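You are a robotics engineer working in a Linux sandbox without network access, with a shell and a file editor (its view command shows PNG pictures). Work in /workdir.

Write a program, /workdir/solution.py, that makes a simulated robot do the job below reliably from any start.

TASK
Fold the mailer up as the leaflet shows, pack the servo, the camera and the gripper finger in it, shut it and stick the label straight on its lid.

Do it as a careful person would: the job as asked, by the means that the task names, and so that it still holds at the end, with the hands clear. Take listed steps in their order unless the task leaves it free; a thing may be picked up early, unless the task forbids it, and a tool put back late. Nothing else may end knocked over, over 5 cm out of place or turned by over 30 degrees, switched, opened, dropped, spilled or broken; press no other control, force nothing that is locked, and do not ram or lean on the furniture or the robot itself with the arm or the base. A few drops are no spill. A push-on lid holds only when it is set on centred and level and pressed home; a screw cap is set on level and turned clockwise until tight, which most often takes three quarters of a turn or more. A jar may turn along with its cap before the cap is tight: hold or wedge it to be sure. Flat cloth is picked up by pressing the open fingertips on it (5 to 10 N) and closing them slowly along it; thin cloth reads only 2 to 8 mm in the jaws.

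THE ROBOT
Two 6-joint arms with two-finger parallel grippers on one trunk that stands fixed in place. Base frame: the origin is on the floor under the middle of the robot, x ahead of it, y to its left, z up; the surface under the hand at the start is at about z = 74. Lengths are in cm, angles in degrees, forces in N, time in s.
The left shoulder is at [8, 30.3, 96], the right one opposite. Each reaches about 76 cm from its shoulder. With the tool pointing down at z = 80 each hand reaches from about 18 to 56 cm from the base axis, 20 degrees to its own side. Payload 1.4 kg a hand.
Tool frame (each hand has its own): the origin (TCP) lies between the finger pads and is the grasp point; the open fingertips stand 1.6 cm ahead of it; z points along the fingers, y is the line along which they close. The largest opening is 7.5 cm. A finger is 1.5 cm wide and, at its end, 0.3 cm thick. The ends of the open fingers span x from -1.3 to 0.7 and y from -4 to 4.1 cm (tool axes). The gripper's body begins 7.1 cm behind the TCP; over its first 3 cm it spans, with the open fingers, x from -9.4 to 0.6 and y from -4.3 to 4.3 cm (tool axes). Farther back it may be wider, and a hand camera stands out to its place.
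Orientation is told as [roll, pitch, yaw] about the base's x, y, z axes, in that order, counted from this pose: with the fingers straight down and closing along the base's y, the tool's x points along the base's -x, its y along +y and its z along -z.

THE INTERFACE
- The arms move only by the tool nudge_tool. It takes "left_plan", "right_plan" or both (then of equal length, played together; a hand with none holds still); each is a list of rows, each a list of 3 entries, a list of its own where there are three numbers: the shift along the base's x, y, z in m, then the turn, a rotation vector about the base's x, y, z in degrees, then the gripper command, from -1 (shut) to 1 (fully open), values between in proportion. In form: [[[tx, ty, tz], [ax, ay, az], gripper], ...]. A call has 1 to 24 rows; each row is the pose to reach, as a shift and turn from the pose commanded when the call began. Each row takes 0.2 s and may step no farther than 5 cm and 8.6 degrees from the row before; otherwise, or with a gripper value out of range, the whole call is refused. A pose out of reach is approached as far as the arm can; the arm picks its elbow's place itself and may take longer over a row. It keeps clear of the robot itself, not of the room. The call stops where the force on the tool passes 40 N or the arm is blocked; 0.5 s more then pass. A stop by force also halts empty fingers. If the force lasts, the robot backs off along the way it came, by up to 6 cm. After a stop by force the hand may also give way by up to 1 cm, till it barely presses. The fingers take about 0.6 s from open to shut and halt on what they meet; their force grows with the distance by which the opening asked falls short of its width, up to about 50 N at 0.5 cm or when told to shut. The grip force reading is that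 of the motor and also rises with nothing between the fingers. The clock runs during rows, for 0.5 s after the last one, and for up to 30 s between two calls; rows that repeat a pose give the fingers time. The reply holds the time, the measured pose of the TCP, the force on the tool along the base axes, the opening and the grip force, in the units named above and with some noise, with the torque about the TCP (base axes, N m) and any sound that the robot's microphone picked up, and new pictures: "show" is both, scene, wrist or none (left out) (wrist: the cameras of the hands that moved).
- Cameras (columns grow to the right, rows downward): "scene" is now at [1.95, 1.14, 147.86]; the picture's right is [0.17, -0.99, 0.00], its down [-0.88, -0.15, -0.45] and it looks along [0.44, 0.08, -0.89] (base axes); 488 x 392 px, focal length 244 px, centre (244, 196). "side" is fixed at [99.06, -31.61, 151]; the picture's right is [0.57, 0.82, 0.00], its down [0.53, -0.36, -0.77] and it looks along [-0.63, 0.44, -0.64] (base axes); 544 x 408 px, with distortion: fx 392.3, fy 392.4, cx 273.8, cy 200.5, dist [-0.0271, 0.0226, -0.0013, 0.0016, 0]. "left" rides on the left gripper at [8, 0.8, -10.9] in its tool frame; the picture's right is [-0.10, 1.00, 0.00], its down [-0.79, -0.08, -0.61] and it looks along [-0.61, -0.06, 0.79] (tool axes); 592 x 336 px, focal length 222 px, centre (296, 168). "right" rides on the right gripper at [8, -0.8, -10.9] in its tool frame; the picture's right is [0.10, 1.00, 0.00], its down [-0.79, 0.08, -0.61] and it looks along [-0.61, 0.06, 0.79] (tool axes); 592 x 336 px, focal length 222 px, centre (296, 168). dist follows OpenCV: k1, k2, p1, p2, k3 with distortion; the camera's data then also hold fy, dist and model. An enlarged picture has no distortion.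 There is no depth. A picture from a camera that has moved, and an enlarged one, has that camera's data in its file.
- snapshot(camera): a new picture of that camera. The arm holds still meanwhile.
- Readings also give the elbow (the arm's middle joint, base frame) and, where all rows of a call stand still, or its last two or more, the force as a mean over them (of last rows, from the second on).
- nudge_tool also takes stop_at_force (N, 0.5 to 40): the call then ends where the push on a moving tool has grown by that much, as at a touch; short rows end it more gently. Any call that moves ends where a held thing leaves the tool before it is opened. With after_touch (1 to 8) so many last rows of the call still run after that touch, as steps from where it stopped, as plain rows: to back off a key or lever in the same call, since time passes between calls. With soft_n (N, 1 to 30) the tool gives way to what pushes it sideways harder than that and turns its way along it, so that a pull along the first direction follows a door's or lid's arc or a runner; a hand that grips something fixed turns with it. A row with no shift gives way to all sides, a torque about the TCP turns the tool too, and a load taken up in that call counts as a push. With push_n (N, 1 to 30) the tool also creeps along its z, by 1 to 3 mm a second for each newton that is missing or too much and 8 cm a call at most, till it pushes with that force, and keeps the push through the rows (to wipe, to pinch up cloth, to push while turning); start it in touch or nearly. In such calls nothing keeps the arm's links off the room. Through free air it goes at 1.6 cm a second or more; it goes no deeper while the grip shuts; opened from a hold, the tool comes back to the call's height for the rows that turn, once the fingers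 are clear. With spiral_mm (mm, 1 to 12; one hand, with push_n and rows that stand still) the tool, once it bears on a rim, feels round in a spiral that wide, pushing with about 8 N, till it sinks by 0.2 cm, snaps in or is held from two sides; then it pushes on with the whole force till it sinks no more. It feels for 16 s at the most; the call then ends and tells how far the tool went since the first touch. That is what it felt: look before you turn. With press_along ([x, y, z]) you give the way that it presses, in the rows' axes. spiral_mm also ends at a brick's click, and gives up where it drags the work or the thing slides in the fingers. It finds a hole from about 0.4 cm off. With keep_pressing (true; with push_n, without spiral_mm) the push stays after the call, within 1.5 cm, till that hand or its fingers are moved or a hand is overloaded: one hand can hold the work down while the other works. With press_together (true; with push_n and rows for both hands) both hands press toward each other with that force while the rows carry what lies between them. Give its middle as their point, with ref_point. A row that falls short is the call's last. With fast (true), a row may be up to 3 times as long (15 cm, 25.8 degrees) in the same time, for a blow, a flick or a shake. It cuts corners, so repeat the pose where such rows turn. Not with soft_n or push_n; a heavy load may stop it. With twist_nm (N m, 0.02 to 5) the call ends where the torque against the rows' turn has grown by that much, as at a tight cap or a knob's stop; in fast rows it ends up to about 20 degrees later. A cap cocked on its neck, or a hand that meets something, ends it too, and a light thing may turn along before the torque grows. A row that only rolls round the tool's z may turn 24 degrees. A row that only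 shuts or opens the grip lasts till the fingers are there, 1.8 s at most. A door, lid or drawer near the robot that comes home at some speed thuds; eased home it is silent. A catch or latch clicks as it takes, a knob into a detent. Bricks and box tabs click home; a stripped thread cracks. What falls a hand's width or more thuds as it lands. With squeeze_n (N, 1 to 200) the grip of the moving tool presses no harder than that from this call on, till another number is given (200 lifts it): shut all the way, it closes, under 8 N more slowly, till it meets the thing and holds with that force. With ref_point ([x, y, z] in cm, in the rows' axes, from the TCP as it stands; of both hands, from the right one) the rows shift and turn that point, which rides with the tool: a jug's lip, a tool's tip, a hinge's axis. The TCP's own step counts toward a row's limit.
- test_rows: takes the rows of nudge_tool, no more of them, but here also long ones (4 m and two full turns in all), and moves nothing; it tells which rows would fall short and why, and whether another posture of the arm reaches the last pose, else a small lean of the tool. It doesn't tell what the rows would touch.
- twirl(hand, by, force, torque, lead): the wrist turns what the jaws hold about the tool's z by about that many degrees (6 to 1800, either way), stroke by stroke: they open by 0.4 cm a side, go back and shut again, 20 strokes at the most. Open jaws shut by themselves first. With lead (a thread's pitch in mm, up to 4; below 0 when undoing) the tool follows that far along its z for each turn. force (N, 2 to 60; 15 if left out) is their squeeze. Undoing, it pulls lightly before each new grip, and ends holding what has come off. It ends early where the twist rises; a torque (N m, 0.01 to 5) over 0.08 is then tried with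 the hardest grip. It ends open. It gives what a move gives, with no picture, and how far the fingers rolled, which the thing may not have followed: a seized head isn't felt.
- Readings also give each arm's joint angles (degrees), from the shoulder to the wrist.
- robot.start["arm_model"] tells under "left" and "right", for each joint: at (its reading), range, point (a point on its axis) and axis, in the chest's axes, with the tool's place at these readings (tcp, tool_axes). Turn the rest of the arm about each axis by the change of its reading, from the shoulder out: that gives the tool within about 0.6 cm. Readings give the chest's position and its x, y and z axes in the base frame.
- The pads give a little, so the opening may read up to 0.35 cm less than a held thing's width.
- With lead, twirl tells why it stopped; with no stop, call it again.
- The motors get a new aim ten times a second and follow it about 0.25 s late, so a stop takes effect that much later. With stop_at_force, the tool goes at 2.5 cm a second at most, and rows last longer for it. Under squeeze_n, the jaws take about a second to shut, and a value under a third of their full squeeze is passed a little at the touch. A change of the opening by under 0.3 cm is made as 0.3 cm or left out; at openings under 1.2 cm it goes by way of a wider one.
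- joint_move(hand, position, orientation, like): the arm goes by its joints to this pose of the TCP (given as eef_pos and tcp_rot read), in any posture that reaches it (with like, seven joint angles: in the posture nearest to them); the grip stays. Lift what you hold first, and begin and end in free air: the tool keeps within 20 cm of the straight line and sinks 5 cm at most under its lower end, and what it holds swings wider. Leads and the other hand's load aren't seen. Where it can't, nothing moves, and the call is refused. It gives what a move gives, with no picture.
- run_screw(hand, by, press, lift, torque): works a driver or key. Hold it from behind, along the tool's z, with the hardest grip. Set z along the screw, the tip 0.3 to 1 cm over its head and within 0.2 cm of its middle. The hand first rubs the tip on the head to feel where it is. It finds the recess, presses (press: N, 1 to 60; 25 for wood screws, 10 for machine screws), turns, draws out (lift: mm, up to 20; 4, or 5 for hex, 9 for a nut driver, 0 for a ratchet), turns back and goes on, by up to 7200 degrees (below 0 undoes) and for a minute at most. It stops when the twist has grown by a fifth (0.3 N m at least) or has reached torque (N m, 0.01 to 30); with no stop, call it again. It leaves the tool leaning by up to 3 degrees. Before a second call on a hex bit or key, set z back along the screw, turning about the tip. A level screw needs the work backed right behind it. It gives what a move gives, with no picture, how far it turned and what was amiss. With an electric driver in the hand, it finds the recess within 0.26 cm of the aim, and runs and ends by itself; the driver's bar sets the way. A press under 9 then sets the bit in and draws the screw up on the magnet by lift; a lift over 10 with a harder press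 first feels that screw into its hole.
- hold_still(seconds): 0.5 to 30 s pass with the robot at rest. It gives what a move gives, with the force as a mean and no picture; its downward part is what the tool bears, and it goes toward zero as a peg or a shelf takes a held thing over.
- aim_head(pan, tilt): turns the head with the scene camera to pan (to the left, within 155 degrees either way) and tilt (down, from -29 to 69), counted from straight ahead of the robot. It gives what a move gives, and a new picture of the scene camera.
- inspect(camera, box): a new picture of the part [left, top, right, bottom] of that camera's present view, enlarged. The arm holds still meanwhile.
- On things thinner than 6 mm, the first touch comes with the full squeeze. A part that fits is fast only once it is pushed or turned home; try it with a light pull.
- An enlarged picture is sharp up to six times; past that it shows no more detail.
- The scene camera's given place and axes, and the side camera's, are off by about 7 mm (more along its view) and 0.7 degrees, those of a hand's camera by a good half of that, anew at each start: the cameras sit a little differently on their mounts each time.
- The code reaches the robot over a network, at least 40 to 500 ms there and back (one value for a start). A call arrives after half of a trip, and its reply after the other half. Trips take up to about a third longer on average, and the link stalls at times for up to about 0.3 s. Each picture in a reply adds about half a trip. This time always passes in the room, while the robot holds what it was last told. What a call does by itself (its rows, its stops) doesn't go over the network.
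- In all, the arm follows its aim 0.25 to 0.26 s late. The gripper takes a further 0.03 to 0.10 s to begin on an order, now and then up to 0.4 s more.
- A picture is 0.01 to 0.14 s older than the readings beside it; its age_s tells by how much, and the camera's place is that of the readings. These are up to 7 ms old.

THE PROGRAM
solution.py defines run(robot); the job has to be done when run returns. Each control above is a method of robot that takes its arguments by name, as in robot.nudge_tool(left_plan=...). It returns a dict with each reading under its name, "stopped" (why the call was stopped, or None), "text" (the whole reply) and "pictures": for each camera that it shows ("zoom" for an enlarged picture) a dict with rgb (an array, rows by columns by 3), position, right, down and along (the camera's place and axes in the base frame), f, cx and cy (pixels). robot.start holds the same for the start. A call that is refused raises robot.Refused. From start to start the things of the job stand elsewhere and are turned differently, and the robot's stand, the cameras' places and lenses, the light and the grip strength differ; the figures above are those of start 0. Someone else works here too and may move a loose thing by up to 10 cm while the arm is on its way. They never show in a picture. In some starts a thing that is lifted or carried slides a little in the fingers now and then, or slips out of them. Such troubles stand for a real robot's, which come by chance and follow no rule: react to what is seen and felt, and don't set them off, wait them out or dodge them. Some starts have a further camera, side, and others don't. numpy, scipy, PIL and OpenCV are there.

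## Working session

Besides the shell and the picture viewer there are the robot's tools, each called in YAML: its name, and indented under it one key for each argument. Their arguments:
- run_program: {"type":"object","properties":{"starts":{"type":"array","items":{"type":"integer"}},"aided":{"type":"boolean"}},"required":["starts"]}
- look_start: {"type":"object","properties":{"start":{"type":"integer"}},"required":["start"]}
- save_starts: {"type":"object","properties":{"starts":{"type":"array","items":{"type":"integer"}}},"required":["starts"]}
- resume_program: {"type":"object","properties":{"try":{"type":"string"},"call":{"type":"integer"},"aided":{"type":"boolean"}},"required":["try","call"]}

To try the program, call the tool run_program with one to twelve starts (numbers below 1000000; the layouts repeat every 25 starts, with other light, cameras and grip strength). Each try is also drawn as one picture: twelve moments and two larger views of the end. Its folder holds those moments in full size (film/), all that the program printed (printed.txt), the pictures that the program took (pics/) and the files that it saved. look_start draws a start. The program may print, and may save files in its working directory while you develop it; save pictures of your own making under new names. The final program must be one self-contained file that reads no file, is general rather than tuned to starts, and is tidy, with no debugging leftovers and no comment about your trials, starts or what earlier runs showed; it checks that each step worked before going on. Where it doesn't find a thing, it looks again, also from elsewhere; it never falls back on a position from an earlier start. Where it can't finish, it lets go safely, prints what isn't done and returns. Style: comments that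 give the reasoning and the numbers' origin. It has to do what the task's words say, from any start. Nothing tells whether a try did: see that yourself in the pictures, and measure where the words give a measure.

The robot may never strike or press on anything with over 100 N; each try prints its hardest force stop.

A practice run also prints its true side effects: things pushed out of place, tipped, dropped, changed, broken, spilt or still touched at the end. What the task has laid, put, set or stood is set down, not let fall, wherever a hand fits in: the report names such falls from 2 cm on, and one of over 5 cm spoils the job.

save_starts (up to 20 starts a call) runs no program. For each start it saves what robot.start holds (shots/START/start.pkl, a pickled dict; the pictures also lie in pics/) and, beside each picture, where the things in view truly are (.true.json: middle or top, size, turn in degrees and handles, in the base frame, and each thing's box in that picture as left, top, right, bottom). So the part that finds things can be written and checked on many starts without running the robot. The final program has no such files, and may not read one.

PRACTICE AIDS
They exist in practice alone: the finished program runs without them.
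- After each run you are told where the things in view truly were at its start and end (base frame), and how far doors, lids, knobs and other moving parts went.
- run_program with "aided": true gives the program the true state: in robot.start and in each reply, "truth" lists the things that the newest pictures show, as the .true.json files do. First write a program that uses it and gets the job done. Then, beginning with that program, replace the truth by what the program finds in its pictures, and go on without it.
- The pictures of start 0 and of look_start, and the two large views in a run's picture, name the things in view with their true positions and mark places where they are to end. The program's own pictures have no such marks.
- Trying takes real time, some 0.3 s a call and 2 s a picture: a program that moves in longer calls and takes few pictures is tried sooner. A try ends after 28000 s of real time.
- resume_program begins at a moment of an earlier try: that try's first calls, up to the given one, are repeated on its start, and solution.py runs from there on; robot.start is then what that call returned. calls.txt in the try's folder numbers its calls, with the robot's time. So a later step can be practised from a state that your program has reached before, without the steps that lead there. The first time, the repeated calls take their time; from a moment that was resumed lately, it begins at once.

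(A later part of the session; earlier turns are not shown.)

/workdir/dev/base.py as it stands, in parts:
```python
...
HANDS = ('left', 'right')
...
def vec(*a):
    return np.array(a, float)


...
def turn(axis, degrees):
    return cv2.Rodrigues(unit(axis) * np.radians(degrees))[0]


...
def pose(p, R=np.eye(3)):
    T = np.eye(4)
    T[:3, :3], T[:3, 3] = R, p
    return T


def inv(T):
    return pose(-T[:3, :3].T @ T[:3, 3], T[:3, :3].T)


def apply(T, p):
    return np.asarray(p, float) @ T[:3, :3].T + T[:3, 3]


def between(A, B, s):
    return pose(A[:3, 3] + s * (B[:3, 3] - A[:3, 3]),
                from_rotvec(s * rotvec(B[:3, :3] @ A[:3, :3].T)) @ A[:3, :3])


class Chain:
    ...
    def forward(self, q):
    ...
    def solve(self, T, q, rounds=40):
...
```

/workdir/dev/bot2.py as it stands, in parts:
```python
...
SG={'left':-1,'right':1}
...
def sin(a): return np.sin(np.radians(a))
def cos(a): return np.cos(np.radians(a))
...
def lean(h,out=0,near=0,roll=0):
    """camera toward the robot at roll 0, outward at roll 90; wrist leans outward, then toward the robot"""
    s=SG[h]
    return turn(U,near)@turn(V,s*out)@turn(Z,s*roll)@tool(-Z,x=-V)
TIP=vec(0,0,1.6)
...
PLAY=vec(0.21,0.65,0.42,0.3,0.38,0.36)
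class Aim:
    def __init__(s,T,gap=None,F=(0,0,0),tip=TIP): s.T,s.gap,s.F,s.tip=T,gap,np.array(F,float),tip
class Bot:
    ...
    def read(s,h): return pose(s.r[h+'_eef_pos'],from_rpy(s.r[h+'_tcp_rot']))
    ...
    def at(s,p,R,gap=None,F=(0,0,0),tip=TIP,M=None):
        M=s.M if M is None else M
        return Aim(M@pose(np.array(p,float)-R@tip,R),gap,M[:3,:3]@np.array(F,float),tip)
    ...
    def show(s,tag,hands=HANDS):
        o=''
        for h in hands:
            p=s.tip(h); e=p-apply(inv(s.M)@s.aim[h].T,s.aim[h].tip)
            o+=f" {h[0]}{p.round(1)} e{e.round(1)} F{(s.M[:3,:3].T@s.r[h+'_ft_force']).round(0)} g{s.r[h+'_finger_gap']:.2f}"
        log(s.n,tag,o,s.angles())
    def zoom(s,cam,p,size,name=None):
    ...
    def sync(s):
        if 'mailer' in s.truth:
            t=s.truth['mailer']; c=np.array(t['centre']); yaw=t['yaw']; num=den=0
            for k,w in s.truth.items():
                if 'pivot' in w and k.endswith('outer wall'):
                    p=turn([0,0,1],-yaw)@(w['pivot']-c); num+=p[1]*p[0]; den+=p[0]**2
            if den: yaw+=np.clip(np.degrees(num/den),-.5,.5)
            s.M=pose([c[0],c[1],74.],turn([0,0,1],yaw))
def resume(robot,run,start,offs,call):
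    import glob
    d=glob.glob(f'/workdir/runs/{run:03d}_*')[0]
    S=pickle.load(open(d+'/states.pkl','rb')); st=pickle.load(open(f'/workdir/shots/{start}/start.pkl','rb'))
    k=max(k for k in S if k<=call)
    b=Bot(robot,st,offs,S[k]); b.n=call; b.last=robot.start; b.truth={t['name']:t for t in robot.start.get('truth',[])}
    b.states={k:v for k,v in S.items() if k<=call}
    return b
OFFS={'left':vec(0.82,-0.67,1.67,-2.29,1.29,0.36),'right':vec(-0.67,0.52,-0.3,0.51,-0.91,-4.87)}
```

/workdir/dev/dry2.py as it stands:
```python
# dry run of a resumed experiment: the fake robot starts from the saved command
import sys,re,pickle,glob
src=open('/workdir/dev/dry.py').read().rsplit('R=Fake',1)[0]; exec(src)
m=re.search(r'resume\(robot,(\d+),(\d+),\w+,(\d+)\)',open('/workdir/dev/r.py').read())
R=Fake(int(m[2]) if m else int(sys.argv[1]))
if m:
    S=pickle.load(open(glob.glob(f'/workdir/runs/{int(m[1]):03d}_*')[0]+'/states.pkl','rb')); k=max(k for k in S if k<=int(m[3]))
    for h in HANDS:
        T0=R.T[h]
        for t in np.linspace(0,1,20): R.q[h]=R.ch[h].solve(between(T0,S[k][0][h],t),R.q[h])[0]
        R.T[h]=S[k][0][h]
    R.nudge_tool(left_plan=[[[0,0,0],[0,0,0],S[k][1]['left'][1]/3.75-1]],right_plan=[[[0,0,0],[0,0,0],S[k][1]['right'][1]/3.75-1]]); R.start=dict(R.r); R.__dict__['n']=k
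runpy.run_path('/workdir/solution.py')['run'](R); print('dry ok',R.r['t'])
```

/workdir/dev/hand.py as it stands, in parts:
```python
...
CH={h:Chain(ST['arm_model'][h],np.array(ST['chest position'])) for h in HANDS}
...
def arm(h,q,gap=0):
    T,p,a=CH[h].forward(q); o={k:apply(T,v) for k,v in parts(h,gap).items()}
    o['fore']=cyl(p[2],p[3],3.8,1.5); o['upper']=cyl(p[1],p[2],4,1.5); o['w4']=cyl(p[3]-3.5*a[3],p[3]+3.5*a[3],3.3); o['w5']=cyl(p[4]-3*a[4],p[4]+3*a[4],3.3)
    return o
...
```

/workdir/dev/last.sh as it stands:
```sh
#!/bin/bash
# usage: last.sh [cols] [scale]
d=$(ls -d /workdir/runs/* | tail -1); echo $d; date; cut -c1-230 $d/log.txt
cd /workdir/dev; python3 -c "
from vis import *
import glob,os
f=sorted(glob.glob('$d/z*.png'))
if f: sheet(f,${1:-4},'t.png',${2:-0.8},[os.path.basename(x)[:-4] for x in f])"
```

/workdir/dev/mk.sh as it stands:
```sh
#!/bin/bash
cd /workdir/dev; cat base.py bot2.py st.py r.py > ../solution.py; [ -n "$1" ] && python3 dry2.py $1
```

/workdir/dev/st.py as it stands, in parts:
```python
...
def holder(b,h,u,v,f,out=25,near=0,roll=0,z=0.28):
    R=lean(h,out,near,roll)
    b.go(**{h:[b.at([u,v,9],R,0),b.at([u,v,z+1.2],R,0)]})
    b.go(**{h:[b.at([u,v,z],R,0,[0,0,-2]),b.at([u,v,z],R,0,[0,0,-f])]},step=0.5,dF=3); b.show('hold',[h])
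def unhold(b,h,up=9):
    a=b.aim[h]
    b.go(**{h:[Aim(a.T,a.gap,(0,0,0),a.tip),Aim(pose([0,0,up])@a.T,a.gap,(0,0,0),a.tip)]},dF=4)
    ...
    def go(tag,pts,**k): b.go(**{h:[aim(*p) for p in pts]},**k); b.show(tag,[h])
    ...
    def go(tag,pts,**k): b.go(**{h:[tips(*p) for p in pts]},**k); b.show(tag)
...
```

```bash
cd /workdir/dev; ./last.sh 2 0.9
```

```text
/workdir/runs/032_start9
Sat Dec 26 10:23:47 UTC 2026
11 astride  l[-19.    2.4   2.8] e[ 0.1 -0.1 -0.1] F[-0. -1.  1.] g4.50 r[19.   2.5  2.8] e[-0.1 -0.  -0.1] F[-0. -2.  1.] g4.50 Lt=0.8 Li=42.9 Rt=1.1 Ri=43.6 M=[38.5, -0.6, 74.2],-91.0,0
12 pinch  l[-18.7   2.6   3.1] e[ 0.   0.1 -0. ] F[-1.  0. -1.] g0.21 r[18.6  2.5  3.2] e[-0.1  0.   0. ] F[ 0.  0. -2.] g0.21 Lo=1.5 Lt=3.9 Li=59.4 Ro=3.3 Rt=4.3 Ri=57 M=[38.5, -0.5, 74.2],-91.0,0
13 rock15  l[-18.9   3.6   3.9] e[-0.2  0.2 -0.1] F[ 1. -1.  0.] g0.21 r[18.8  3.4  3.8] e[ 0.1 -0.  -0.2] F[-1. -2.  1.] g0.21 Lo=-1.7 Lt=4 Li=62.6 Rt=4.3 Ri=61.2 M=[38.7, -0.5, 76.1],-91.0,14
14 rock30  l[-18.9   4.6   4.4] e[-0.2  0.1 -0.1] F[ 1. -2.  1.] g0.21 r[18.8  4.5  4.5] e[ 0.1 -0.  -0.1] F[-0. -3.  0.] g0.21 Lo=-5.2 Lt=4.1 Li=65.6 Ro=-0.9 Rt=4.3 Ri=61.9 M=[39.5, -0.5, 77.8],-91.0,29
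15 rock45  l[-18.8   5.7   4.8] e[-0.1  0.  -0.1] F[ 1. -3.  2.] g0.21 r[18.9  5.6  4.8] e[ 0.2 -0.  -0.1] F[-0. -3.  1.] g0.21 Lo=-5.5 Lt=4.2 Li=66.3 Ro=0.6 Rt=4.3 Ri=60.5 M=[40.6, -0.6, 78.9],-91.0,44
16 rock58  l[-18.8   6.6   4.7] e[-0.1 -0.2 -0.2] F[ 0. -2.  2.] g0.21 r[18.9  6.8  4.7] e[ 0.2  0.1 -0.1] F[-0. -5.  1.] g0.21 Lo=-2.9 Lt=4.2 Li=63.3 Ro=1.6 Rt=4.3 Ri=59.2 M=[41.8, -0.6, 79.6],-91.0,56
17 pic 1 None Lo=-3.3 Lt=4.2 Li=63.7 Ro=1.6 Rt=4.3 Ri=59.1 M=[41.8, -0.6, 79.6],-91.0,56
18 back  l[-18.6   2.5   3.1] e[ 0.1 -0.  -0.1] F[ 1.  1. -1.] g0.21 r[18.7  2.5  3.1] e[ 0. -0. -0.] F[ 0.  1. -1.] g0.21 Lo=1.1 Lt=3.4 Li=60.3 Ro=3.2 Rt=4.2 Ri=57 M=[38.4, -0.6, 74.2],-91.0,0
20 free  l[-21.   -1.3   8.5] e[0.2 0.  0.1] F[-0.  1. -1.] g3.01 r[21.1 -1.3  8.4] e[-0.   0.  -0.1] F[-1.  2. -2.] g3.01 Lo=0.9 Lt=1.2 Li=43 Ro=1.8 Rt=1.7 Ri=46.4 M=[34.8, -0.4, 76.1],-91.0,18
21 pic 2 None Lo=0.9 Lt=1.2 Li=43 Ro=1.8 Rt=1.7 Ri=46.4 M=[34.8, -0.4, 76.1],-91.0,18
22 astride  l[-18.9  -2.7   2.9] e[ 0.2 -0.2 -0.1] F[-1. -2.  2.] g4.51 r[19.2 -2.7  2.8] e[ 0.1 -0.2 -0.2] F[-1. -0.  1.] g4.51 Lt=1.2 Li=42.9 Ro=0.6 Rt=1.3 Ri=43.6 M=[34.5, -0.4, 74.9],-91.0,7
23 pinch  l[-18.5  -2.8   3.1] e[ 0.2 -0.3 -0.1] F[ 0.  2. -1.] g0.21 r[18.7 -2.8  3. ] e[ 0.  -0.3 -0.2] F[-1. -0. -1.] g0.21 Lo=1.7 Lt=4.1 Li=58.2 Ro=1.9 Rt=4.9 Ri=57.7 M=[34.4, -0.3, 74.2],-91.0,0
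24 rock15  l[-18.6  -3.6   3.8] e[ 0.1 -0.2 -0.2] F[ 0.  3. -0.] g0.21 r[18.7 -3.4  3.8] e[ 0.  -0.  -0.2] F[-1.  1.  0.] g0.21 Lo=-2.6 Lt=4.1 Li=62.9 Ro=-3.7 Rt=4.7 Ri=63.6 M=[34.2, -0.3, 76.4],-91.0,15
25 rock30  l[-18.6  -4.8   4.5] e[ 0.1 -0.3 -0. ] F[-0.  3.  0.] g0.21 r[18.6 -4.7  4.5] e[-0.1 -0.2 -0. ] F[-0.  1.  2.] g0.21 Lo=-6.1 Lt=4.2 Li=66.2 Ro=-8.4 Rt=4.7 Ri=68.5 M=[32.9, -0.3, 78.3],-91.0,29
   # 26 ["right hand out of reach, approached as far as the arm can: row 3 (row 3: the arm would meet the robot's body; short by 0.5 cm and 5.0 degrees)"]
   stopped None
```

View /workdir/dev/t.png

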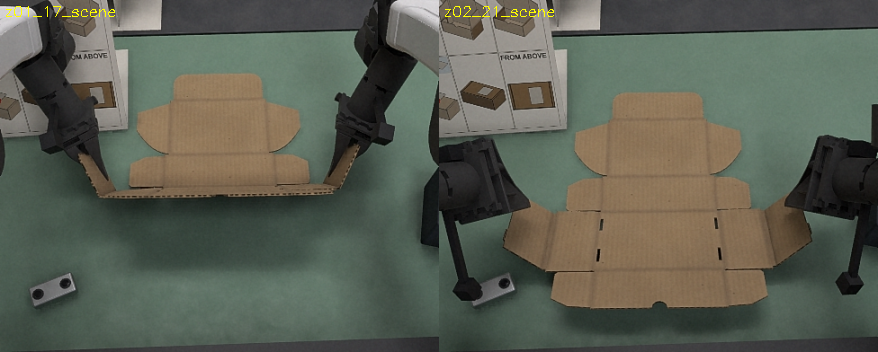

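```bash
cd /workdir/dev; cat > model.py <<'E'
def about(p,axis,deg):
    return pose(p)@pose([0,0,0],turn(axis,deg))@pose(-np.array(p,float))
def panels():
    def rect(u0,u1,v0,v1): return [(u0,v0),(u1,v0),(u1,v1),(u0,v1)]
    P={'floor':(None,None,None,rect(-9.83,9.83,-6.15,6.15)),
       'F':('floor',(0,-6.15),(-1,0),[(-9.49,-12.97),(-1.1,-12.97),(-0.78,-12.2),(0,-11.87),(0.78,-12.2),(1.1,-12.97),(9.49,-12.97),(9.49,-6.15),(-9.49,-6.15)]),
       'B':('floor',(0,6.15),(1,0),rect(-9.49,9.49,6.15,12.95)),
       'lid':('B',(0,12.95),(1,0),rect(-8.72,8.72,12.95,24.89)),
       'tuck':('lid',(0,24.89),(1,0),[(-8.22,24.89),(8.22,24.89),(8.22,28.8),(7.92,29.93),(7.1,30.75),(6,31.05),(-6,31.05),(-7.1,30.75),(-7.92,29.93),(-8.22,28.8)])}
    ear=[(9.49,6.45),(14.9,6.45),(15.28,6.85),(15.28,11.17),(12.75,12.52),(9.49,12.78)]
    wing=[(8.72,13.2),(10,13.45),(11.3,14.15),(12.4,15.05),(13.6,16.6),(14.6,18.2),(14.6,22.15),(8.72,24.2)]
    inner=[(17.31,-5.9),(24,-5.55),(24,-4.4),(24.25,-4.2),(24.25,-2.2),(24,-2),(24,2),(24.25,2.2),(24.25,4.2),(24,4.4),(24,5.55),(17.31,5.9)]
    for k,s in (('L',-1),('R',1)):
        for n,par,u,poly in (('fe','F',9.49,[(a,-c) for a,c in ear[::-1]]),('be','B',9.49,ear),('w','lid',8.72,wing),('o','floor',9.83,rect(9.83,16.64,-6.28,6.28)),('t',k+'o',16.64,rect(16.64,17.31,-5.9,5.9)),('i',k+'t',17.31,inner)):
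            P[k+n]=(par,(s*u,0),(0,-s),[(s*a,c) for a,c in poly[::s]])
    return {k:(p,h,a,np.array(poly,float)) for k,(p,h,a,poly) in P.items()}
PANELS=panels()
def frames(A):
    T={}
    for k,(par,h,a,_) in PANELS.items():
        T[k]=np.eye(4) if par is None else T[par]@about([*h,0.14],[*a,0],A.get(k,0))
    return T
E
cat > clear.py <<'E'
exec(open('/workdir/dev/base.py').read()); exec(open('/workdir/dev/model.py').read())
import hand
from scipy.spatial import cKDTree
def cloud(A):
    o={}
    for k,T in frames(A).items():
        poly=PANELS[k][3]; lo,hi=poly.min(0),poly.max(0)
        g=np.stack(np.meshgrid(np.linspace(lo[0],hi[0],int((hi[0]-lo[0])/0.3)+2),np.linspace(lo[1],hi[1],int((hi[1]-lo[1])/0.3)+2)),-1).reshape(-1,2)
        c=poly.astype(np.float32)
        g=np.array([p for p in g if cv2.pointPolygonTest(c,tuple(map(float,p)),True)>-0.02])
        o[k]=apply(T,np.c_[g,np.full(len(g),0.14)])
    return o
def report(h,T,M,A,gap=0,q=None,lim=1.5,skip=()):
    """T: tool pose in the base frame"""
    q0=hand.CH[h].at.copy() if q is None else q
    T0=hand.CH[h].forward(q0)[0]; q=q0
    for t in np.linspace(0.1,1,10): q,e=hand.CH[h].solve(between(T0,T,t),q)
    parts=hand.arm(h,q,gap); o=[]
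    if e>0.1: o.append(f'UNREACH {e:.1f}')
    C=cloud(A)
    for kp,p in parts.items():
        pm=apply(inv(M),p)
        if kp in ('fa','fb'): pm=pm[np.linalg.norm(p-apply(T,[0,0,1.6]),axis=1)>2.0+gap/2]
        for kc,c in C.items():
            if kc in skip: continue
            d=cKDTree(c).query(pm)[0].min()
            if d<lim: o.append(f'{kp}-{kc} {d:.1f}')
        if pm[:,2].min()<lim: o.append(f'{kp}-table {pm[:,2].min():.1f}')
        db=np.hypot(np.maximum(p[:,0]-15,0),np.maximum(p[:,2]-89.5,0)).min()
        if db<1 and kp not in('upper','fore'): o.append(f'{kp}-beam {db:.1f}')
    return q,parts,o
E
python3 - <<'E'
exec(open('clear.py').read()); src=open('bot2.py').read(); exec(src[src.index("SG={"):src.index("class Aim")])
np.set_printoptions(precision=0,suppress=True)
for x0 in (38,41,44):
  for y0 in (-15,0,10):
    M=pose([x0,y0,74],turn(Z,-90)); print(x0,y0)
    for al,out,r in ((22,55,13),(50,55,14),(90,50,14)):
        R=lean('left',out); p=vec(-14.6,6.15+r*cos(al),r*sin(al)-0.6)+4*R[:,2]
        q,_,o=report('left',M@pose(p-R@TIP,R),M,dict(B=al,Li=43,Ri=43,F=25),skip=('Lw',)); print('  ',al,q,o)
E
```

```text
38 -15
   22 [19. 97.  5. 51. 39. 32.] ['UNREACH 0.9']
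   50 [20. 71. 45. 37. 40. 32.] []
   90 [25. 46. 84. 23. 46. 35.] []
38 0
   22 [ 4. 92. 14. 67. 35.  8.] ['UNREACH 0.2']
   50 [ 4. 68. 50. 56. 35.  7.] []
   90 [ 6. 42. 90. 41. 40.  9.] []
38 10
   22 [ -7.  86.  27.  74.  36. -10.] ['UNREACH 2.2']
   50 [ -7.  80.  27.  83.  36. -12.] []
   90 [ -7.  46.  82.  61.  41. -11.] []
41 -15
   22 [18. 84. 32. 35. 40. 33.] ['UNREACH 3.1']
   50 [19. 91.  5. 58. 39. 32.] ['UNREACH 0.8']
   90 [23. 52. 73. 30. 45. 34.] []
41 0
   22 [ 4. 96.  6. 70. 35.  9.] ['UNREACH 2.9']
   50 [ 4. 86. 14. 74. 35.  8.] ['UNREACH 0.2']
   90 [ 6. 48. 78. 47. 40.  9.] []
41 10
   22 [-6. 85. 28. 71. 36. -7.] ['UNREACH 4.4', 'fa-Lbe 1.2', 'fb-B 1.4', 'fb-Lbe 1.2']
   50 [-7. 78. 29. 77. 35. -9.] ['UNREACH 1.7']
   90 [ -7.  53.  70.  66.  40. -11.] []
44 -15
   22 [17. 84. 33. 33. 40. 34.] ['UNREACH 5.3', 'fa-Lbe 0.4', 'fb-Lbe 0.4']
   50 [18. 81. 27. 45. 39. 32.] ['UNREACH 3.3']
   90 [22. 60. 58. 38. 45. 32.] []
44 0
   22 [ 3. 96.  5. 68. 36. 11.] ['UNREACH 5.2', 'fa-Lbe 0.7', 'fb-Lbe 0.7']
   50 [ 4. 90.  5. 76. 35.  9.] ['UNREACH 2.9']
   90 [ 5. 55. 65. 54. 40.  8.] []
44 10
   22 [-6. 81. 35. 60. 36. -1.] ['UNREACH 5.7', 'fa-B 1.1', 'fa-Lbe 0.1', 'fb-B 0.9', 'fb-Lbe 0.1']
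   50 [-6. 78. 30. 75. 35. -7.] ['UNREACH 4.1']
   90 [ -6.  61.  54.  73.  40. -10.] []
```

```bash
cd /workdir/dev; python3 - <<'E'
exec(open('clear.py').read()); src=open('bot2.py').read(); exec(src[src.index("SG={"):src.index("class Aim")])
np.set_printoptions(precision=0,suppress=True)
for x0 in (38,41):
  for y0 in (-15,0,10):
    M=pose([x0,y0,74],turn(Z,-90)); print(x0,y0)
    for al,out,near,r in ((22,55,15,13),(22,55,25,13),(22,55,35,13),(50,55,20,14),(90,50,10,14)):
        R=lean('left',out,near); p=vec(-14.6,6.15+r*cos(al),r*sin(al)-0.6)+4*R[:,2]
        q,_,o=report('left',M@pose(p-R@TIP,R),M,dict(B=al,Li=43,Ri=43,F=25),skip=('Lw',)); print('  ',al,near,q,o,p)
E
```

```text
38 -15
   22 15 [20. 76. 49. 18. 44. 28.] [] [-11.  19.   2.]
   22 25 [20. 70. 63.  3. 47. 26.] ['cam-Li 1.2'] [-11.  19.   2.]
   22 35 [ 21.  66.  73. -11.  50.  23.] ['cam-Li 0.5', 'cam-table 0.2'] [-11.  20.   2.]
   50 20 [21. 58. 72.  8. 46. 28.] [] [-11.  16.   8.]
   90 10 [25. 41. 93. 12. 50. 34.] [] [-12.   7.  11.]
38 0
   22 15 [ 4. 71. 58. 31. 36.  7.] [] [-11.  19.   2.]
   22 25 [ 4. 64. 72. 14. 37.  6.] ['cam-Li 1.2'] [-11.  19.   2.]
   22 35 [ 4. 60. 83. -3. 38.  6.] ['cam-Li 0.5', 'cam-table 0.2'] [-11.  20.   2.]
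   50 20 [ 4. 53. 79. 23. 37.  7.] [] [-11.  16.   8.]
   90 10 [ 6. 36. 99. 28. 41.  9.] [] [-12.   7.  11.]
38 10
   22 15 [ -7.  78.  42.  55.  34. -12.] [] [-11.  19.   2.]
   22 25 [ -7.  68.  62.  35.  33. -12.] ['cam-Li 1.2'] [-11.  19.   2.]
   22 35 [ -7.  62.  75.  17.  31. -11.] ['cam-Li 0.5', 'cam-table 0.2'] [-11.  20.   2.]
   50 20 [ -7.  58.  68.  45.  33. -13.] [] [-11.  16.   8.]
   90 10 [ -8.  40.  92.  48.  39. -12.] [] [-12.   7.  11.]
41 -15
   22 15 [19. 92. 17. 34. 44. 28.] ['UNREACH 0.3'] [-11.  19.   2.]
   22 25 [19. 79. 44. 13. 46. 24.] ['cam-Li 1.2'] [-11.  19.   2.]
   22 35 [20. 73. 58. -3. 49. 22.] ['cam-Li 0.5', 'cam-table 0.2'] [-11.  20.   2.]
   50 20 [20. 66. 57. 17. 45. 27.] [] [-11.  16.   8.]
   90 10 [24. 47. 83. 18. 49. 32.] [] [-12.   7.  11.]
41 0
   22 15 [ 4. 83. 33. 44. 36.  6.] [] [-11.  19.   2.]
   22 25 [ 4. 72. 56. 22. 37.  6.] ['cam-Li 1.2'] [-11.  19.   2.]
   22 35 [ 4. 66. 70.  5. 37.  6.] ['cam-Li 0.5', 'cam-table 0.2'] [-11.  20.   2.]
   50 20 [ 4. 60. 65. 30. 37.  7.] [] [-11.  16.   8.]
   90 10 [ 6. 42. 89. 33. 41.  9.] [] [-12.   7.  11.]
41 10
   22 15 [ -6.  96.   5.  72.  34. -10.] ['UNREACH 1.2', 'cam-Li 1.0'] [-11.  19.   2.]
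   22 25 [ -7.  78.  42.  45.  33. -11.] ['cam-Li 1.2'] [-11.  19.   2.]
   22 35 [ -7.  69.  61.  24.  32. -11.] ['cam-Li 0.5', 'cam-table 0.2'] [-11.  20.   2.]
   50 20 [ -7.  66.  52.  52.  33. -12.] [] [-11.  16.   8.]
   90 10 [ -7.  46.  81.  52.  39. -11.] [] [-12.   7.  11.]
```

```bash
cd /workdir/dev; python3 - <<'E'
s=open('st.py').read()
s=s[:s.index("def about(")]+'''def flap_pin(b,h,s,near0,th,gap,back=0,F=0,ab=65,side=0):
    R=lean(h,90-ab); n=R[:,1]*np.sign(R[0,1])
    R=turn(n,near0)@R
    p=vec(SG[h]*(17.3+3.3*cos(ab)),s*2.5,0.15+3.3*sin(ab))-back*R[:,2]+side*SG[h]*n
    a=b.at(p,R,gap,tip=vec(0,0,0),M=b.M@about([0,s*6.15,0.15],U,-s*th)); a.F=vec(0,0,-F); return a
def rock(b,s,ths,near0,f):
    """s=+1: nose up about the back crease; s=-1: nose down about the front crease"""
    def pin(h,*a,**k): return flap_pin(b,h,s,near0,*a,**k)
    b.go(**{h:[pin(h,0,5,7,ab=60),pin(h,0,4.6,ab=57)] for h in HANDS}); b.show('astride')
    b.go(**{h:pin(h,0,0) for h in HANDS},hold=2); b.show('pinch')
    for th in ths:
        b.go(**{h:pin(h,th,0,F=f) for h in HANDS},step=1.5); b.show(f'rock{th}')
    b.go(**{h:[pin(h,25,0),pin(h,0,0)] for h in HANDS},step=1.5); b.show('back')
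    def free(*hs):
        b.go(**{h:pin(h,0,4.6,ab=57) for h in hs},hold=1); b.go(**{h:[pin(h,0,5.5,2,ab=57,side=0.5),pin(h,0,5.5,7,ab=57,side=0.5)] for h in hs}); b.show('free')
    return free
def back_wall(b,free):
    free('right'); holder(b,'right',5,-3,15,out=25,roll=90); free('left'); b.sync()
    h='left'
    def P(al,out,near,r=13.5,F=0,depth=4,u=-14.6):
        R=lean(h,out,near); n=vec(0,-sin(al),cos(al))
        return b.at(vec(u,6.15+r*cos(al),r*sin(al))-0.6*n+depth*R[:,2],R,0,F*n)
    b.go(left=[b.at([-22,14,10],lean(h,45,15),0),P(20,55,20,depth=-1.5)]); b.show('beside',[h])
    b.go(left=P(20,55,20),step=1.5); b.show('under',[h])
    for al in (40,60,80,95):
        b.go(left=P(al,55,np.interp(al,[20,90],[20,8]),F=2.2*min(1,(al-20)/30)),step=2); b.show(f'lift{al}',[h])
    b.go(left=[P(70,55,12,F=1),P(42,55,17)],step=2); b.show('rest',[h])
    unhold(b,'right',7); b.sync(); holder(b,'right',16,-2,22,out=25)
    for al,out,u in ((70,55,-14.6),(95,55,-14.6),(110,50,-12),(130,40,-8),(150,30,-6),(165,30,-6),(176,30,-6)):
        b.go(left=P(al,out,np.interp(al,[20,90,130],[20,8,0]),F=2.2*min(1,(al-45)/40),u=u,depth=np.interp(al,[95,130],[4,0])),step=2); b.show(f'fold{al}',[h])
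    b.zoom('scene',[0,0,3],70)
    b.go(left=[P(160,30,0,9,2,0,-6),P(160,30,0,7.5,3,0,-6),P(178,30,0,7.5,8,0,-6)],step=1.5); b.show('press',[h])
    b.go(left=[P(al,30,0,r,F,0,-6) for al,r,F in ((150,10,2),(120,13,1),(100,14,0),(80,14,0))],step=2); b.show('up',[h])
    b.go(left=[b.at([-21,12,14],lean(h,35),0),b.at([-22,0,14],lean(h,25),0)]); b.show('off',[h])
    b.zoom('scene',[0,0,3],70)
'''
open('st.py','w').write(s)
E
cat > r.py <<'E'
def run(robot):
    b=resume(robot,28,9,OFFS,10); b.sync()
    rock(b,-1,(20,40,55),-28,3)('left','right'); b.sync()
    back_wall(b,rock(b,1,(20,40,58),33,1.5))
E
sed -i 's/cat base.py bot2.py/cat base.py model.py bot2.py/' mk.sh; ./mk.sh 9 2>&1 | tail -5
```

```text
                   ~~~~~~~~~^^^^^^^^^^^^^^^^^^^^^^^^^^^^^^^^^^^^
  File "/workdir/solution.py", line 171, in command
    if e>0.1: raise RuntimeError(f'unreachable {h} {apply(inv(s.M)@T,TIP)} {q} {e:.2f}')
              ^^^^^^^^^^^^^^^^^^^^^^^^^^^^^^^^^^^^^^^^^^^^^^^^^^^^^^^^^^^^^^^^^^^^^^^^^^
RuntimeError: unreachable left [-22.11   0.04   6.64] [  1.38  64.53  59.36  88.    61.14 -16.74] 0.18
```

```bash
cd /workdir/dev; python3 - <<'E'
s=open('st.py').read()
s=s.replace("def flap_pin(b,h,s,near0,th,gap,back=0,F=0,ab=65,side=0):\n","def flap_pin(b,h,s,near0,th,gap,back=0,F=0,ab=65,side=0):\n    if near0<0: near0=near0*np.interp(back,[0,7],[1,0.5])\n")
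open('st.py','w').write(s)
E
sed -i 's/(20,40,55),-28/(20,40,52),-24/' r.py; ./mk.sh 9 2>&1 | tail -5
```

```text
dry ok 65.7
```

resume_program:
  try: "028_start9"
  call: 10
  aided: true

```text
start 9: the program ran to its end; ended at 96 s after 42 calls; force stops 0; side effects: spares box right side is still touched; picture: runs/033_start9/film.png
truly, at the start (base frame, cm): mailer middle [41.5, -2.2, 74.1], turned -100.0 degrees; servo middle [28.5, 40.4, 74.9], turned 28.0 degrees; mailer inside top [41.9, -2.3, 74.3], turned -100.0 degrees; camera middle [27.8, 25.1, 74.9], turned 112.0 degrees; gripper finger middle [45.3, 44.8, 74.9], turned 16.0 degrees; label middle [33.0, -38.2, 81.5], turned -105.0 degrees; mailer left front ear middle [34.4, 11.6, 74.1], turned to -0.0 degrees (shut 90.0, open 0.0); label feeder middle [37.1, -39.3, 77.7], turned -105.0 degrees; mailer left inner wall middle [45.2, 18.1, 74.1], turned to 0.0 degrees (shut 90.0, open 0.0); mailer left wall top middle [44.5, 14.5, 74.1], turned to 0.0 degrees (shut 90.0, open 0.0); mailer left outer wall middle [43.9, 10.8, 74.1], turned to 0.0 degrees (shut 90.0, open 0.0); mailer front wall middle [32.1, -0.5, 74.1], turned to 0.0 degrees (shut 90.0, open 0.0); mailer left back ear middle [53.0, 8.2, 74.1], turned to 0.0 degrees (shut 90.0, open 0.0); mailer right inner wall middle [37.8, -22.5, 74.1], turned to 0.0 degrees (shut 90.0, open 0.0); mailer right wall top middle [38.5, -18.9, 74.1], turned to 0.0 degrees (shut 90.0, open 0.0); mailer back wall middle [50.9, -3.9, 74.1], turned to -0.0 degrees (shut 90.0, open 0.0)
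truly, at the end (base frame, cm): mailer middle [38.4, -0.4, 74.2], turned -93.0 degrees; servo middle [28.5, 40.4, 74.9], turned 28.0 degrees; mailer inside top [38.8, -0.4, 74.3], turned -93.0 degrees; camera middle [27.8, 25.1, 74.9], turned 112.0 degrees; gripper finger middle [45.3, 44.8, 74.9], turned 16.0 degrees; label middle [33.0, -38.2, 81.5], turned -105.0 degrees; mailer right wall top middle [37.5, -17.4, 74.1], turned to 1.1 degrees (shut 90.0, open 0.0); mailer right inner wall middle [37.4, -20.1, 76.5], turned to 43.3 degrees (shut 90.0, open 0.0); mailer right outer wall middle [37.7, -13.6, 74.1], turned to -0.1 degrees (shut 90.0, open 0.0); mailer right front ear middle [28.5, -12.2, 75.2], turned to 0.0 degrees (shut 90.0, open 0.0); mailer right back ear middle [47.1, -13.1, 75.0], turned to 0.2 degrees (shut 90.0, open 0.0); mailer left inner wall middle [39.4, 19.3, 76.5], turned to 42.3 degrees (shut 90.0, open 0.0); mailer left wall top middle [39.2, 16.6, 74.2], turned to 1.0 degrees (shut 90.0, open 0.0); mailer front wall middle [29.1, 0.1, 75.3], turned to 19.2 degrees (shut 90.0, open 0.0); mailer left outer wall middle [39.0, 12.8, 74.2], turned to 0.0 degrees (shut 90.0, open 0.0); mailer back wall middle [47.8, -0.9, 75.0], turned to 14.6 degrees (shut 90.0, open 0.0)
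truly, parts that move: mailer left front ear turns from 90 (shut) to 0 (open) degrees: -0 at the start, -0 to 0.1 on the way, 0.1 at the end; mailer left inner wall turns from 90 (shut) to 0 (open) degrees: 0 at the start, 0 to 65.7 on the way, 42.3 at the end; mailer left wall top turns from 90 (shut) to 0 (open) degrees: 0 at the start, 0 to 4.3 on the way, 1 at the end; mailer left outer wall turns from 90 (shut) to 0 (open) degrees: 0 at the start, -5.2 to 2.9 on the way, 0 at the end; mailer front wall turns from 90 (shut) to 0 (open) degrees: 0 at the start, 0 to 19.4 on the way, 19.2 at the end; mailer left back ear turns from 90 (shut) to 0 (open) degrees: 0 at the start, 0 to 0.2 on the way, 0.1 at the end; mailer right inner wall turns from 90 (shut) to 0 (open) degrees: 0 at the start, 0 to 67 on the way, 43.3 at the end; mailer right wall top turns from 90 (shut) to 0 (open) degrees: 0 at the start, 0 to 4.3 on the way, 1.1 at the end
```

```bash
cd /workdir/dev; ./last.sh 2 0.9
```

```text
/workdir/runs/033_start9
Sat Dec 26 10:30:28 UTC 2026
11 astride  l[-19.   -2.4   3. ] e[0.1 0.1 0.1] F[-0. -2.  1.] g4.60 r[18.9 -2.3  3. ] e[-0.2  0.2  0.1] F[-1. -2.  0.] g4.60 Lt=0.8 Li=42.9 Rt=1.1 Ri=43.6 M=[38.5, -0.6, 74.2],-91.0,0
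12 pinch  l[-18.6  -2.5   3.2] e[0.1 0.  0. ] F[-1.  2. -1.] g0.21 r[18.6 -2.3  3.1] e[-0.1  0.2 -0.1] F[ 0.  1. -1.] g0.21 Lo=1.5 Lt=4 Li=58.7 Ro=2.6 Rt=4 Ri=57.8 M=[38.4, -0.4, 74.2],-91.0,0
13 rock20  l[-18.7  -3.8   3.9] e[ 0.  -0.1 -0.3] F[ 1.  3. -0.] g0.21 r[18.6 -3.7  4.1] e[-0.1  0.  -0.1] F[-1.  3. -0.] g0.21 Lo=-5.2 Lt=4.1 Li=65.5 Ro=-5 Rt=4.1 Ri=65.1 M=[37.5, -0.4, 77.0],-92.0,19
14 rock40  l[-18.7  -5.7   4.5] e[ 0.  -0.4 -0.3] F[0. 1. 1.] g0.21 r[18.6 -5.5  4.9] e[-0.1 -0.2  0.1] F[-1.  2.  1.] g0.21 Lo=-4.9 Lt=4.3 Li=65.7 Ro=-7.5 Rt=4.1 Ri=67 M=[35.8, -0.4, 78.8],-92.0,39
15 rock52  l[-18.7  -6.7   4.7] e[-0.  -0.4 -0.2] F[1. 1. 1.] g0.21 r[18.6 -6.6  5.1] e[-0.1 -0.3  0.2] F[2. 2. 6.] g0.21 Lo=-2.5 Lt=4.3 Li=63.7 Ro=-7.3 Rt=3.7 Ri=67 M=[34.9, -0.4, 79.5],-92.0,50
16 back  l[-18.7  -2.6   3.2] e[ 0.  -0.1  0.1] F[-0. -4.  1.] g0.21 r[18.8 -2.4  3.1] e[ 0.1  0.1 -0. ] F[ 0. -3.  0.] g0.21 Lo=2 Lt=4.3 Li=58.4 Ro=3 Rt=2.9 Ri=58.9 M=[38.2, -0.4, 74.2],-91.0,0
18 free  l[-23.2  -1.1   8.4] e[ 0. -0.  0.] F[-1.  2. -1.] g5.46 r[23.3 -1.   8.3] e[ 0.   0.  -0.1] F[0. 2. 0.] g5.45 Lo=0.6 Lt=1.3 Li=42.9 Ro=0.6 Rt=1.2 Ri=43.6 M=[38.3, -0.4, 74.2],-91.0,0
19 astride  l[-19.1   2.5   2.9] e[-0. -0.  0.] F[-0. -2.  2.] g4.56 r[19.3  2.5  2.8] e[ 0.2 -0.  -0.2] F[ 0. -1.  1.] g4.55 Lo=0.6 Lt=1.3 Li=42.9 Ro=0.6 Rt=1.2 Ri=43.6 M=[38.3, -0.4, 74.2],-91.0,0
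20 pinch  l[-18.7   2.5   3.3] e[ 0.  -0.   0.2] F[ 0. -0. -2.] g0.21 r[18.7  2.6  3.1] e[-0.   0.1 -0. ] F[-0.  1. -0.] g0.21 Lo=2.9 Lt=3.7 Li=57.8 Ro=2.3 Rt=4.3 Ri=58 M=[38.2, -0.3, 74.2],-91.0,0
21 rock20  l[-18.8   3.8   4.2] e[-0.1  0.1 -0. ] F[ 1. -3.  2.] g0.21 r[18.8  3.7  4.1] e[ 0.1 -0.  -0.1] F[-0. -2.  2.] g0.21 Lo=-3.4 Lt=4 Li=64.3 Ro=-1.8 Rt=4.3 Ri=63.1 M=[38.7, -0.3, 76.8],-92.0,20
22 rock40  l[-18.8   5.4   4.8] e[-0.1  0.1 -0. ] F[-1. -3.  3.] g0.21 r[18.9  5.3  4.6] e[ 0.2  0.  -0.1] F[-0. -3.  1.] g0.21 Lo=-5.1 Lt=4.3 Li=65.6 Ro=-1.5 Rt=4.3 Ri=62.5 M=[40.0, -0.3, 78.7],-91.0,39
23 rock58  l[-18.8   6.8   4.8] e[-0.1  0.1 -0. ] F[ 1. -2.  1.] g0.21 r[18.9  7.1  4.7] e[ 0.2  0.3 -0.2] F[ 0. -6.  3.] g0.21 Lo=-2.7 Lt=4.3 Li=63.6 Ro=1.2 Rt=4.3 Ri=59.6 M=[41.6, -0.4, 79.6],-91.0,56
24 back  l[-18.7   2.4   3.2] e[-0.  -0.1  0. ] F[ 1.  1. -0.] g0.21 r[18.7  2.5  3.2] e[0. 0. 0.] F[-1.  1. -2.] g0.21 Lo=2 Lt=3 Li=59.7 Ro=2.4 Rt=4.2 Ri=57.7 M=[38.2, -0.3, 74.2],-92.0,0
26 free  l[-18.7   2.4   3.2] e[-0.  -0.1  0.1] F[ 1.  2. -0.] g0.21 r[22.7 -1.3  7.6] e[0. 0. 0.] F[ 0.  1. -1.] g5.54 Lo=2.1 Lt=3.3 Li=59.2 Rt=1.2 Ri=43.5 M=[38.2, -0.3, 74.2],-92.0,0
28 hold  r[ 5.7 -3.5  0.3] e[ 0.7 -0.5 -0. ] F[ 1.  0. 19.] g0.00 F=19.4 Lo=2.2 Lt=3.5 Li=59 Rt=1.2 Ri=43.4 M=[38.2, -0.3, 74.1],-91.0,0
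30 free  l[-22.8  -1.6   7.9] e[-0.1 -0.2  0.4] F[ 1.  0. -1.] g5.45 r[ 5.7 -3.6  0.3] e[ 0.7 -0.6 -0. ] F[ 2. -1. 20.] g0.00 F=19.4 B=19.1 Lo=0.7 Lt=1.3 Li=42.9 Rt=1.2 Ri=43.4 M=[38.2, -0.3, 74.1],-91.0,0
31 beside  l[-15.9  18.8   5.3] e[-0.1  0.1  0.4] F[ 0. -3.  1.] g0.00 F=19.3 B=19.1 Rt=1.2 Ri=43.4 M=[38.2, -0.3, 74.1],-91.0,0
32 under  l[-12.3  20.5   2.7] e[-1.   0.7  0.8] F[-2. -6.  4.] g0.00 F=19.3 B=18.7 Rt=1.2 Ri=43.4 M=[38.3, -0.4, 74.1],-93.0,0
33 lift40  l[-12.   17.3   5.4] e[-0.6 -0.2 -0.6] F[-3.  5. -2.] g0.00 F=19.3 B=31.4 lid=0.6 Lw=9.2 Rt=1.2 Ri=43.3 M=[38.4, -0.4, 74.1],-93.0,0
34 lift60  l[-11.9  13.8   8.5] e[-0.6 -0.1 -0.7] F[-2.  5. -2.] g0.00 F=19.3 B=46.1 lid=2.8 Lw=21.8 Rt=1.2 Ri=43.3 M=[38.4, -0.4, 74.1],-93.0,0
35 lift80  l[-11.4   9.1  10.5] e[-0.1 -0.4 -0.5] F[-0.  3. -0.] g0.00 F=19.3 Li=42.3 Lw=16.6 Rt=1.2 Ri=43.3 M=[38.4, -0.4, 74.1],-93.0,0
36 lift95  l[-11.2   5.   10.8] e[ 0.1 -0.9 -0.5] F[-1.  2. -1.] g0.00 F=19.3 Lt=1 Li=42.3 Rt=1.2 Ri=43.3 M=[38.4, -0.4, 74.1],-93.0,0
37 rest  l[-11.3  17.3   6.6] e[-0.   0.   0.2] F[ 1. -3.  0.] g0.00 F=19.3 B=13.7 lid=-1.7 Lw=16.6 Rt=1.1 Ri=43.3 M=[38.4, -0.4, 74.1],-93.0,0
40 hold  r[16.3 -2.2 -0.2] e[ 0.3 -0.2 -0.5] F[-1.  0. 22.] g0.00 B=14.5 lid=-1.6 Lw=16.6 Rt=1.1 Ri=43.3 M=[38.4, -0.4, 74.2],-93.0,0
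41 fold70  l[-11.1  10.9  10. ] e[ 0.2 -0.9 -0.2] F[-0.  3. -0.] g0.00 Lt=1 Li=42.3 Lw=16.6 Rt=1.1 Ri=43.3 M=[38.4, -0.4, 74.2],-93.0,0
42 fold95  l[-11.2   4.6  11.1] e[ 0.1 -1.2 -0.2] F[-1.  2. -1.] g0.00 Lt=1 Li=42.3 Lw=16.6 Rt=1.1 Ri=43.3 M=[38.4, -0.4, 74.2],-93.0,0
43 fold110  l[-10.1   0.8  11. ] e[ 0.2 -1.4 -0.4] F[-0.  2. -1.] g0.00 Lt=1 Li=42.3 Rt=1.1 Ri=43.3 M=[38.4, -0.4, 74.2],-93.0,0
44 fold130  l[-8.2 -3.4 10.2] e[-0.2 -1.3 -0.5] F[-0.  2. -1.] g0.00 F=19.2 Lt=1 Li=42.3 Rt=1.1 Ri=43.3 M=[38.4, -0.4, 74.2],-93.0,0
45 fold150  l[-6.4 -6.3  6.6] e[-0.4 -1.  -0.6] F[-0.  2. -0.] g0.00 F=19.2 Lt=1 Li=42.3 Rt=1.1 Ri=43.3 M=[38.4, -0.4, 74.2],-93.0,0
46 fold165  l[-6.5 -7.4  3.6] e[-0.5 -0.7 -0.4] F[0. 1. 1.] g0.00 F=19.2 Lt=1 Li=42.3 Rt=1.1 Ri=43.3 M=[38.4, -0.4, 74.2],-93.0,0
47 fold176  l[-6.4 -7.9  1.1] e[-0.4 -0.6 -0.4] F[0. 0. 1.] g0.00 F=19.2 Lt=1 Li=42.3 Rt=1.1 Ri=43.3 M=[38.4, -0.4, 74.2],-93.0,0
48 pic 1 None F=19.2 Lt=1 Li=42.3 Rt=1.1 Ri=43.3 M=[38.4, -0.4, 74.2],-93.0,0
49 press  l[-7.  -2.4  0. ] e[-1.  -1.1 -0.8] F[-2.  1.  9.] g0.00 F=19.2 Lt=1 Li=42.3 Rt=1.1 Ri=43.3 M=[38.4, -0.4, 74.1],-93.0,0
50 up  l[-6.1  9.1 13.7] e[-0.1 -0.   0. ] F[-1. -3.  0.] g0.00 F=19.2 B=14.6 lid=-1.6 Lw=16.6 Rt=1.1 Ri=43.3 M=[38.4, -0.4, 74.2],-93.0,0
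51 off  l[-22.1  -0.1  14.1] e[-0.1 -0.1  0.1] F[-0.  3.  0.] g0.00 F=19.2 B=14.6 Lt=1 Li=42.3 Rt=1.1 Ri=43.3 M=[38.4, -0.4, 74.2],-93.0,0
52 pic 2 None F=19.2 B=14.6 Lt=1 Li=42.3 Rt=1.1 Ri=43.3 M=[38.4, -0.4, 74.2],-93.0,0
```

```bash
cd /workdir/dev; python3 - <<'E'
exec(open('clear.py').read()); src=open('bot2.py').read(); exec(src[src.index("SG={"):src.index("class Aim")])
np.set_printoptions(precision=0,suppress=True)
for x0 in (38.5,):
  for y0 in (-15,0,10):
    M=pose([x0,y0,74],turn(Z,-90)); print(x0,y0)
    for al,out,near,u,r,off in ((20,62,15,-8.3,12.5,3.3),(35,75,12,-8,12.5,1.6),(50,80,5,-7.5,12.5,0.9),(70,80,0,-7.5,12.5,.7),(90,70,0,-7.5,13,.7),(110,55,-5,-6,14,.5),(130,40,0,-3,16,.3),(160,30,0,-2,16,.3)):
        R=lean('left',out,near); n=vec(0,-sin(al),cos(al)); p=vec(u,6.15+r*cos(al),r*sin(al))-off*n
        q,_,o=report('left',M@pose(p-R@TIP,R),M,dict(B=al,Li=43,Ri=43,F=20)); print('  ',al,near,q,o,p)
E
```

```text
38.5 -15
   20 15 [21. 86. 36. 14. 39. 34.] ['fa-Lw 0.1', 'fb-Lw 0.1', 'body-Lw 1.4', 'body-table 1.3'] [-8. 19.  1.]
   35 12 [20. 79. 52. -7. 27. 47.] ['fa-Lw 0.1', 'fb-lid 1.3', 'fb-Lw 0.1'] [-8. 17.  6.]
   50 5 [ 21.  73.  64. -22.  24.  61.] ['fa-lid 0.8', 'fa-Lw 0.1', 'fb-lid 0.7', 'fb-Lw 0.0', 'body-Lw 1.2'] [-8. 15.  9.]
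   70 0 [ 22.  63.  80. -28.  24.  67.] ['fa-lid 0.7', 'fa-Lw 0.1', 'fb-lid 0.7', 'fb-Lw 0.1', 'body-Lw 1.1'] [-8. 11. 12.]
   90 0 [25. 50. 90. -9. 32. 54.] ['fa-lid 0.7', 'fa-Lw 0.1', 'fb-lid 0.5', 'fb-Lw 0.1', 'body-Lw 1.0'] [-8.  7. 13.]
   110 -5 [31. 43. 89. 14. 43. 49.] ['fa-lid 0.2', 'fa-Lw 0.5', 'fb-lid 0.4', 'fb-Lw 0.7', 'body-Lw 1.0'] [-6.  2. 13.]
   130 0 [43. 37. 90. 23. 62. 50.] ['fa-lid 0.5', 'fa-tuck 1.4', 'fb-lid 0.7', 'fb-tuck 1.3'] [-3. -4. 12.]
   160 0 [50. 42. 94. 20. 71. 54.] ['fa-lid 1.4'] [-2. -9.  6.]
38.5 0
   20 15 [ 6. 77. 51. 26. 30. 12.] ['fa-Lw 0.1', 'fb-Lw 0.1', 'body-Lw 1.4', 'body-table 1.3'] [-8. 19.  1.]
   35 12 [ 5. 74. 57. 22. 17. 16.] ['fa-Lw 0.1', 'fb-lid 1.3', 'fb-Lw 0.1'] [-8. 17.  6.]
   50 5 [ 5. 68. 68. 14. 12. 26.] ['fa-lid 0.8', 'fa-Lw 0.1', 'fb-lid 0.7', 'fb-Lw 0.0', 'body-Lw 1.2'] [-8. 15.  9.]
   70 0 [ 5. 58. 82. 12. 11. 29.] ['fa-lid 0.8', 'fa-Lw 0.1', 'fb-lid 0.7', 'fb-Lw 0.1', 'body-Lw 1.1'] [-8. 11. 12.]
   90 0 [ 7. 46. 92. 23. 21. 20.] ['fa-lid 0.7', 'fa-Lw 0.1', 'fb-lid 0.5', 'fb-Lw 0.1', 'body-Lw 1.0'] [-8.  7. 13.]
   110 -5 [13. 35. 99. 32. 36. 22.] ['fa-lid 0.2', 'fa-Lw 0.5', 'fb-lid 0.4', 'fb-Lw 0.7', 'body-Lw 1.0'] [-6.  2. 13.]
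   130 0 [ 25.  23. 112.  26.  54.  31.] ['fa-lid 0.5', 'fa-tuck 1.4', 'fb-lid 0.7', 'fb-tuck 1.3'] [-3. -4. 12.]
   160 0 [ 34.  25. 122.  15.  65.  38.] ['fa-lid 1.4'] [-2. -9.  6.]
38.5 10
   20 15 [ -5.  86.  31.  57.  27. -10.] ['fa-Lw 0.1', 'fb-Lw 0.1', 'body-Lw 1.4', 'body-table 1.3'] [-8. 19.  1.]
   35 12 [ -6.  96.   9.  81.  15. -19.] ['UNREACH 0.5', 'fa-lid 1.4', 'fa-Lw 0.1', 'fb-lid 1.1', 'fb-Lw 0.0', 'cam-Li 1.0'] [-8. 17.  6.]
   50 5 [ -6.  95.   9.  88.  11. -26.] ['UNREACH 0.7', 'fa-Lw 1.0', 'fb-Lw 0.6', 'body-Lw 1.0', 'cam-Li 1.0'] [-8. 15.  9.]
   70 0 [ -7.  78.  40.  88.  12. -33.] ['UNREACH 2.0', 'fa-Lw 0.9', 'fb-lid 1.4', 'fb-Lw 0.6', 'body-Lw 1.1'] [-8. 11. 12.]
   90 0 [ -6.  54.  76.  66.  21. -17.] ['fa-lid 0.7', 'fa-Lw 0.1', 'fb-lid 0.5', 'fb-Lw 0.1', 'body-Lw 1.0'] [-8.  7. 13.]
   110 -5 [-1. 38. 94. 55. 35. -2.] ['fa-lid 0.2', 'fa-Lw 0.5', 'fb-lid 0.4', 'fb-Lw 0.7', 'body-Lw 1.0'] [-6.  2. 13.]
   130 0 [  9.  20. 115.  37.  51.  12.] ['fa-lid 0.5', 'fa-tuck 1.4', 'fb-lid 0.7', 'fb-tuck 1.3'] [-3. -4. 12.]
   160 0 [ 18.  19. 131.  20.  62.  20.] ['fa-lid 1.4'] [-2. -9.  6.]
```

```bash
cd /workdir/dev; python3 - <<'E'
s=open('st.py').read()
s=s[:s.index("def back_wall(")]+'''def back_wall(b,free=None):
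    if free: free('right'); holder(b,'right',5,-3,15,out=25,roll=90); free('left'); b.sync()
    h='left'
    #      al  out near  u     r    off
    tab=np.array([(20,62,15,-8.3,12.5,3.3),(35,66,15,-8,12.5,2.6),(50,68,12,-7.8,12.5,1.6),(70,68,8,-7.5,12.5,0.9),(90,62,3,-7.3,12.7,0.5),(110,52,0,-6,14,0.4),(130,40,0,-3,16,0.3),(180,30,0,-2,16,0.3)])
    def P(al,F=0,du=0,r=None):
        out,near,u,r0,off=(np.interp(al,tab[:,0],c) for c in tab.T[1:]); r=r or r0
        n=vec(0,-sin(al),cos(al))
        return b.at(vec(u+du,6.15+r*cos(al),r*sin(al))-off*n,lean(h,out,near),0,F*n)
    b.go(left=[b.at([-22,14,10],lean(h,45,15),0),P(20,du=-8.5)]); b.show('beside',[h])
    b.go(left=P(20),step=1.5); b.show('under',[h])
    for al in (35,50,70,90):
        b.go(left=P(al,F=2.2*min(1,(al-20)/30)),step=2); b.show(f'lift{al}',[h])
    b.go(left=[P(70,F=1),P(50),P(40)],step=2); b.show('rest',[h])
    unhold(b,'right',7); b.sync(); holder(b,'right',16,-2,22,out=25)
    for al in (70,90,110,130,150,165,176):
        b.go(left=P(al,F=min(2.2,(al-45)/20)),step=2); b.show(f'fold{al}',[h])
    b.zoom('scene',[0,0,3],70)
    b.go(left=[P(165,2,r=16),P(160,3,r=8),P(178,8,r=7.5)],step=1.5); b.show('press',[h])
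    b.go(left=[P(al,F,r=r) for al,r,F in ((150,10,2),(120,13,1),(100,13,0),(85,13,0))],step=2); b.show('up',[h])
    b.go(left=[P(85,du=-10),b.at([-22,0,14],lean(h,25),0)]); b.show('off',[h])
    b.zoom('scene',[0,0,3],70)
'''
open('st.py','w').write(s)
E
cat > r.py <<'E'
def run(robot):
    b=resume(robot,33,9,OFFS,30); b.sync()
    back_wall(b)
E
./mk.sh 9 2>&1 | tail -5
```

```text
dry ok 36.10000000000001
```

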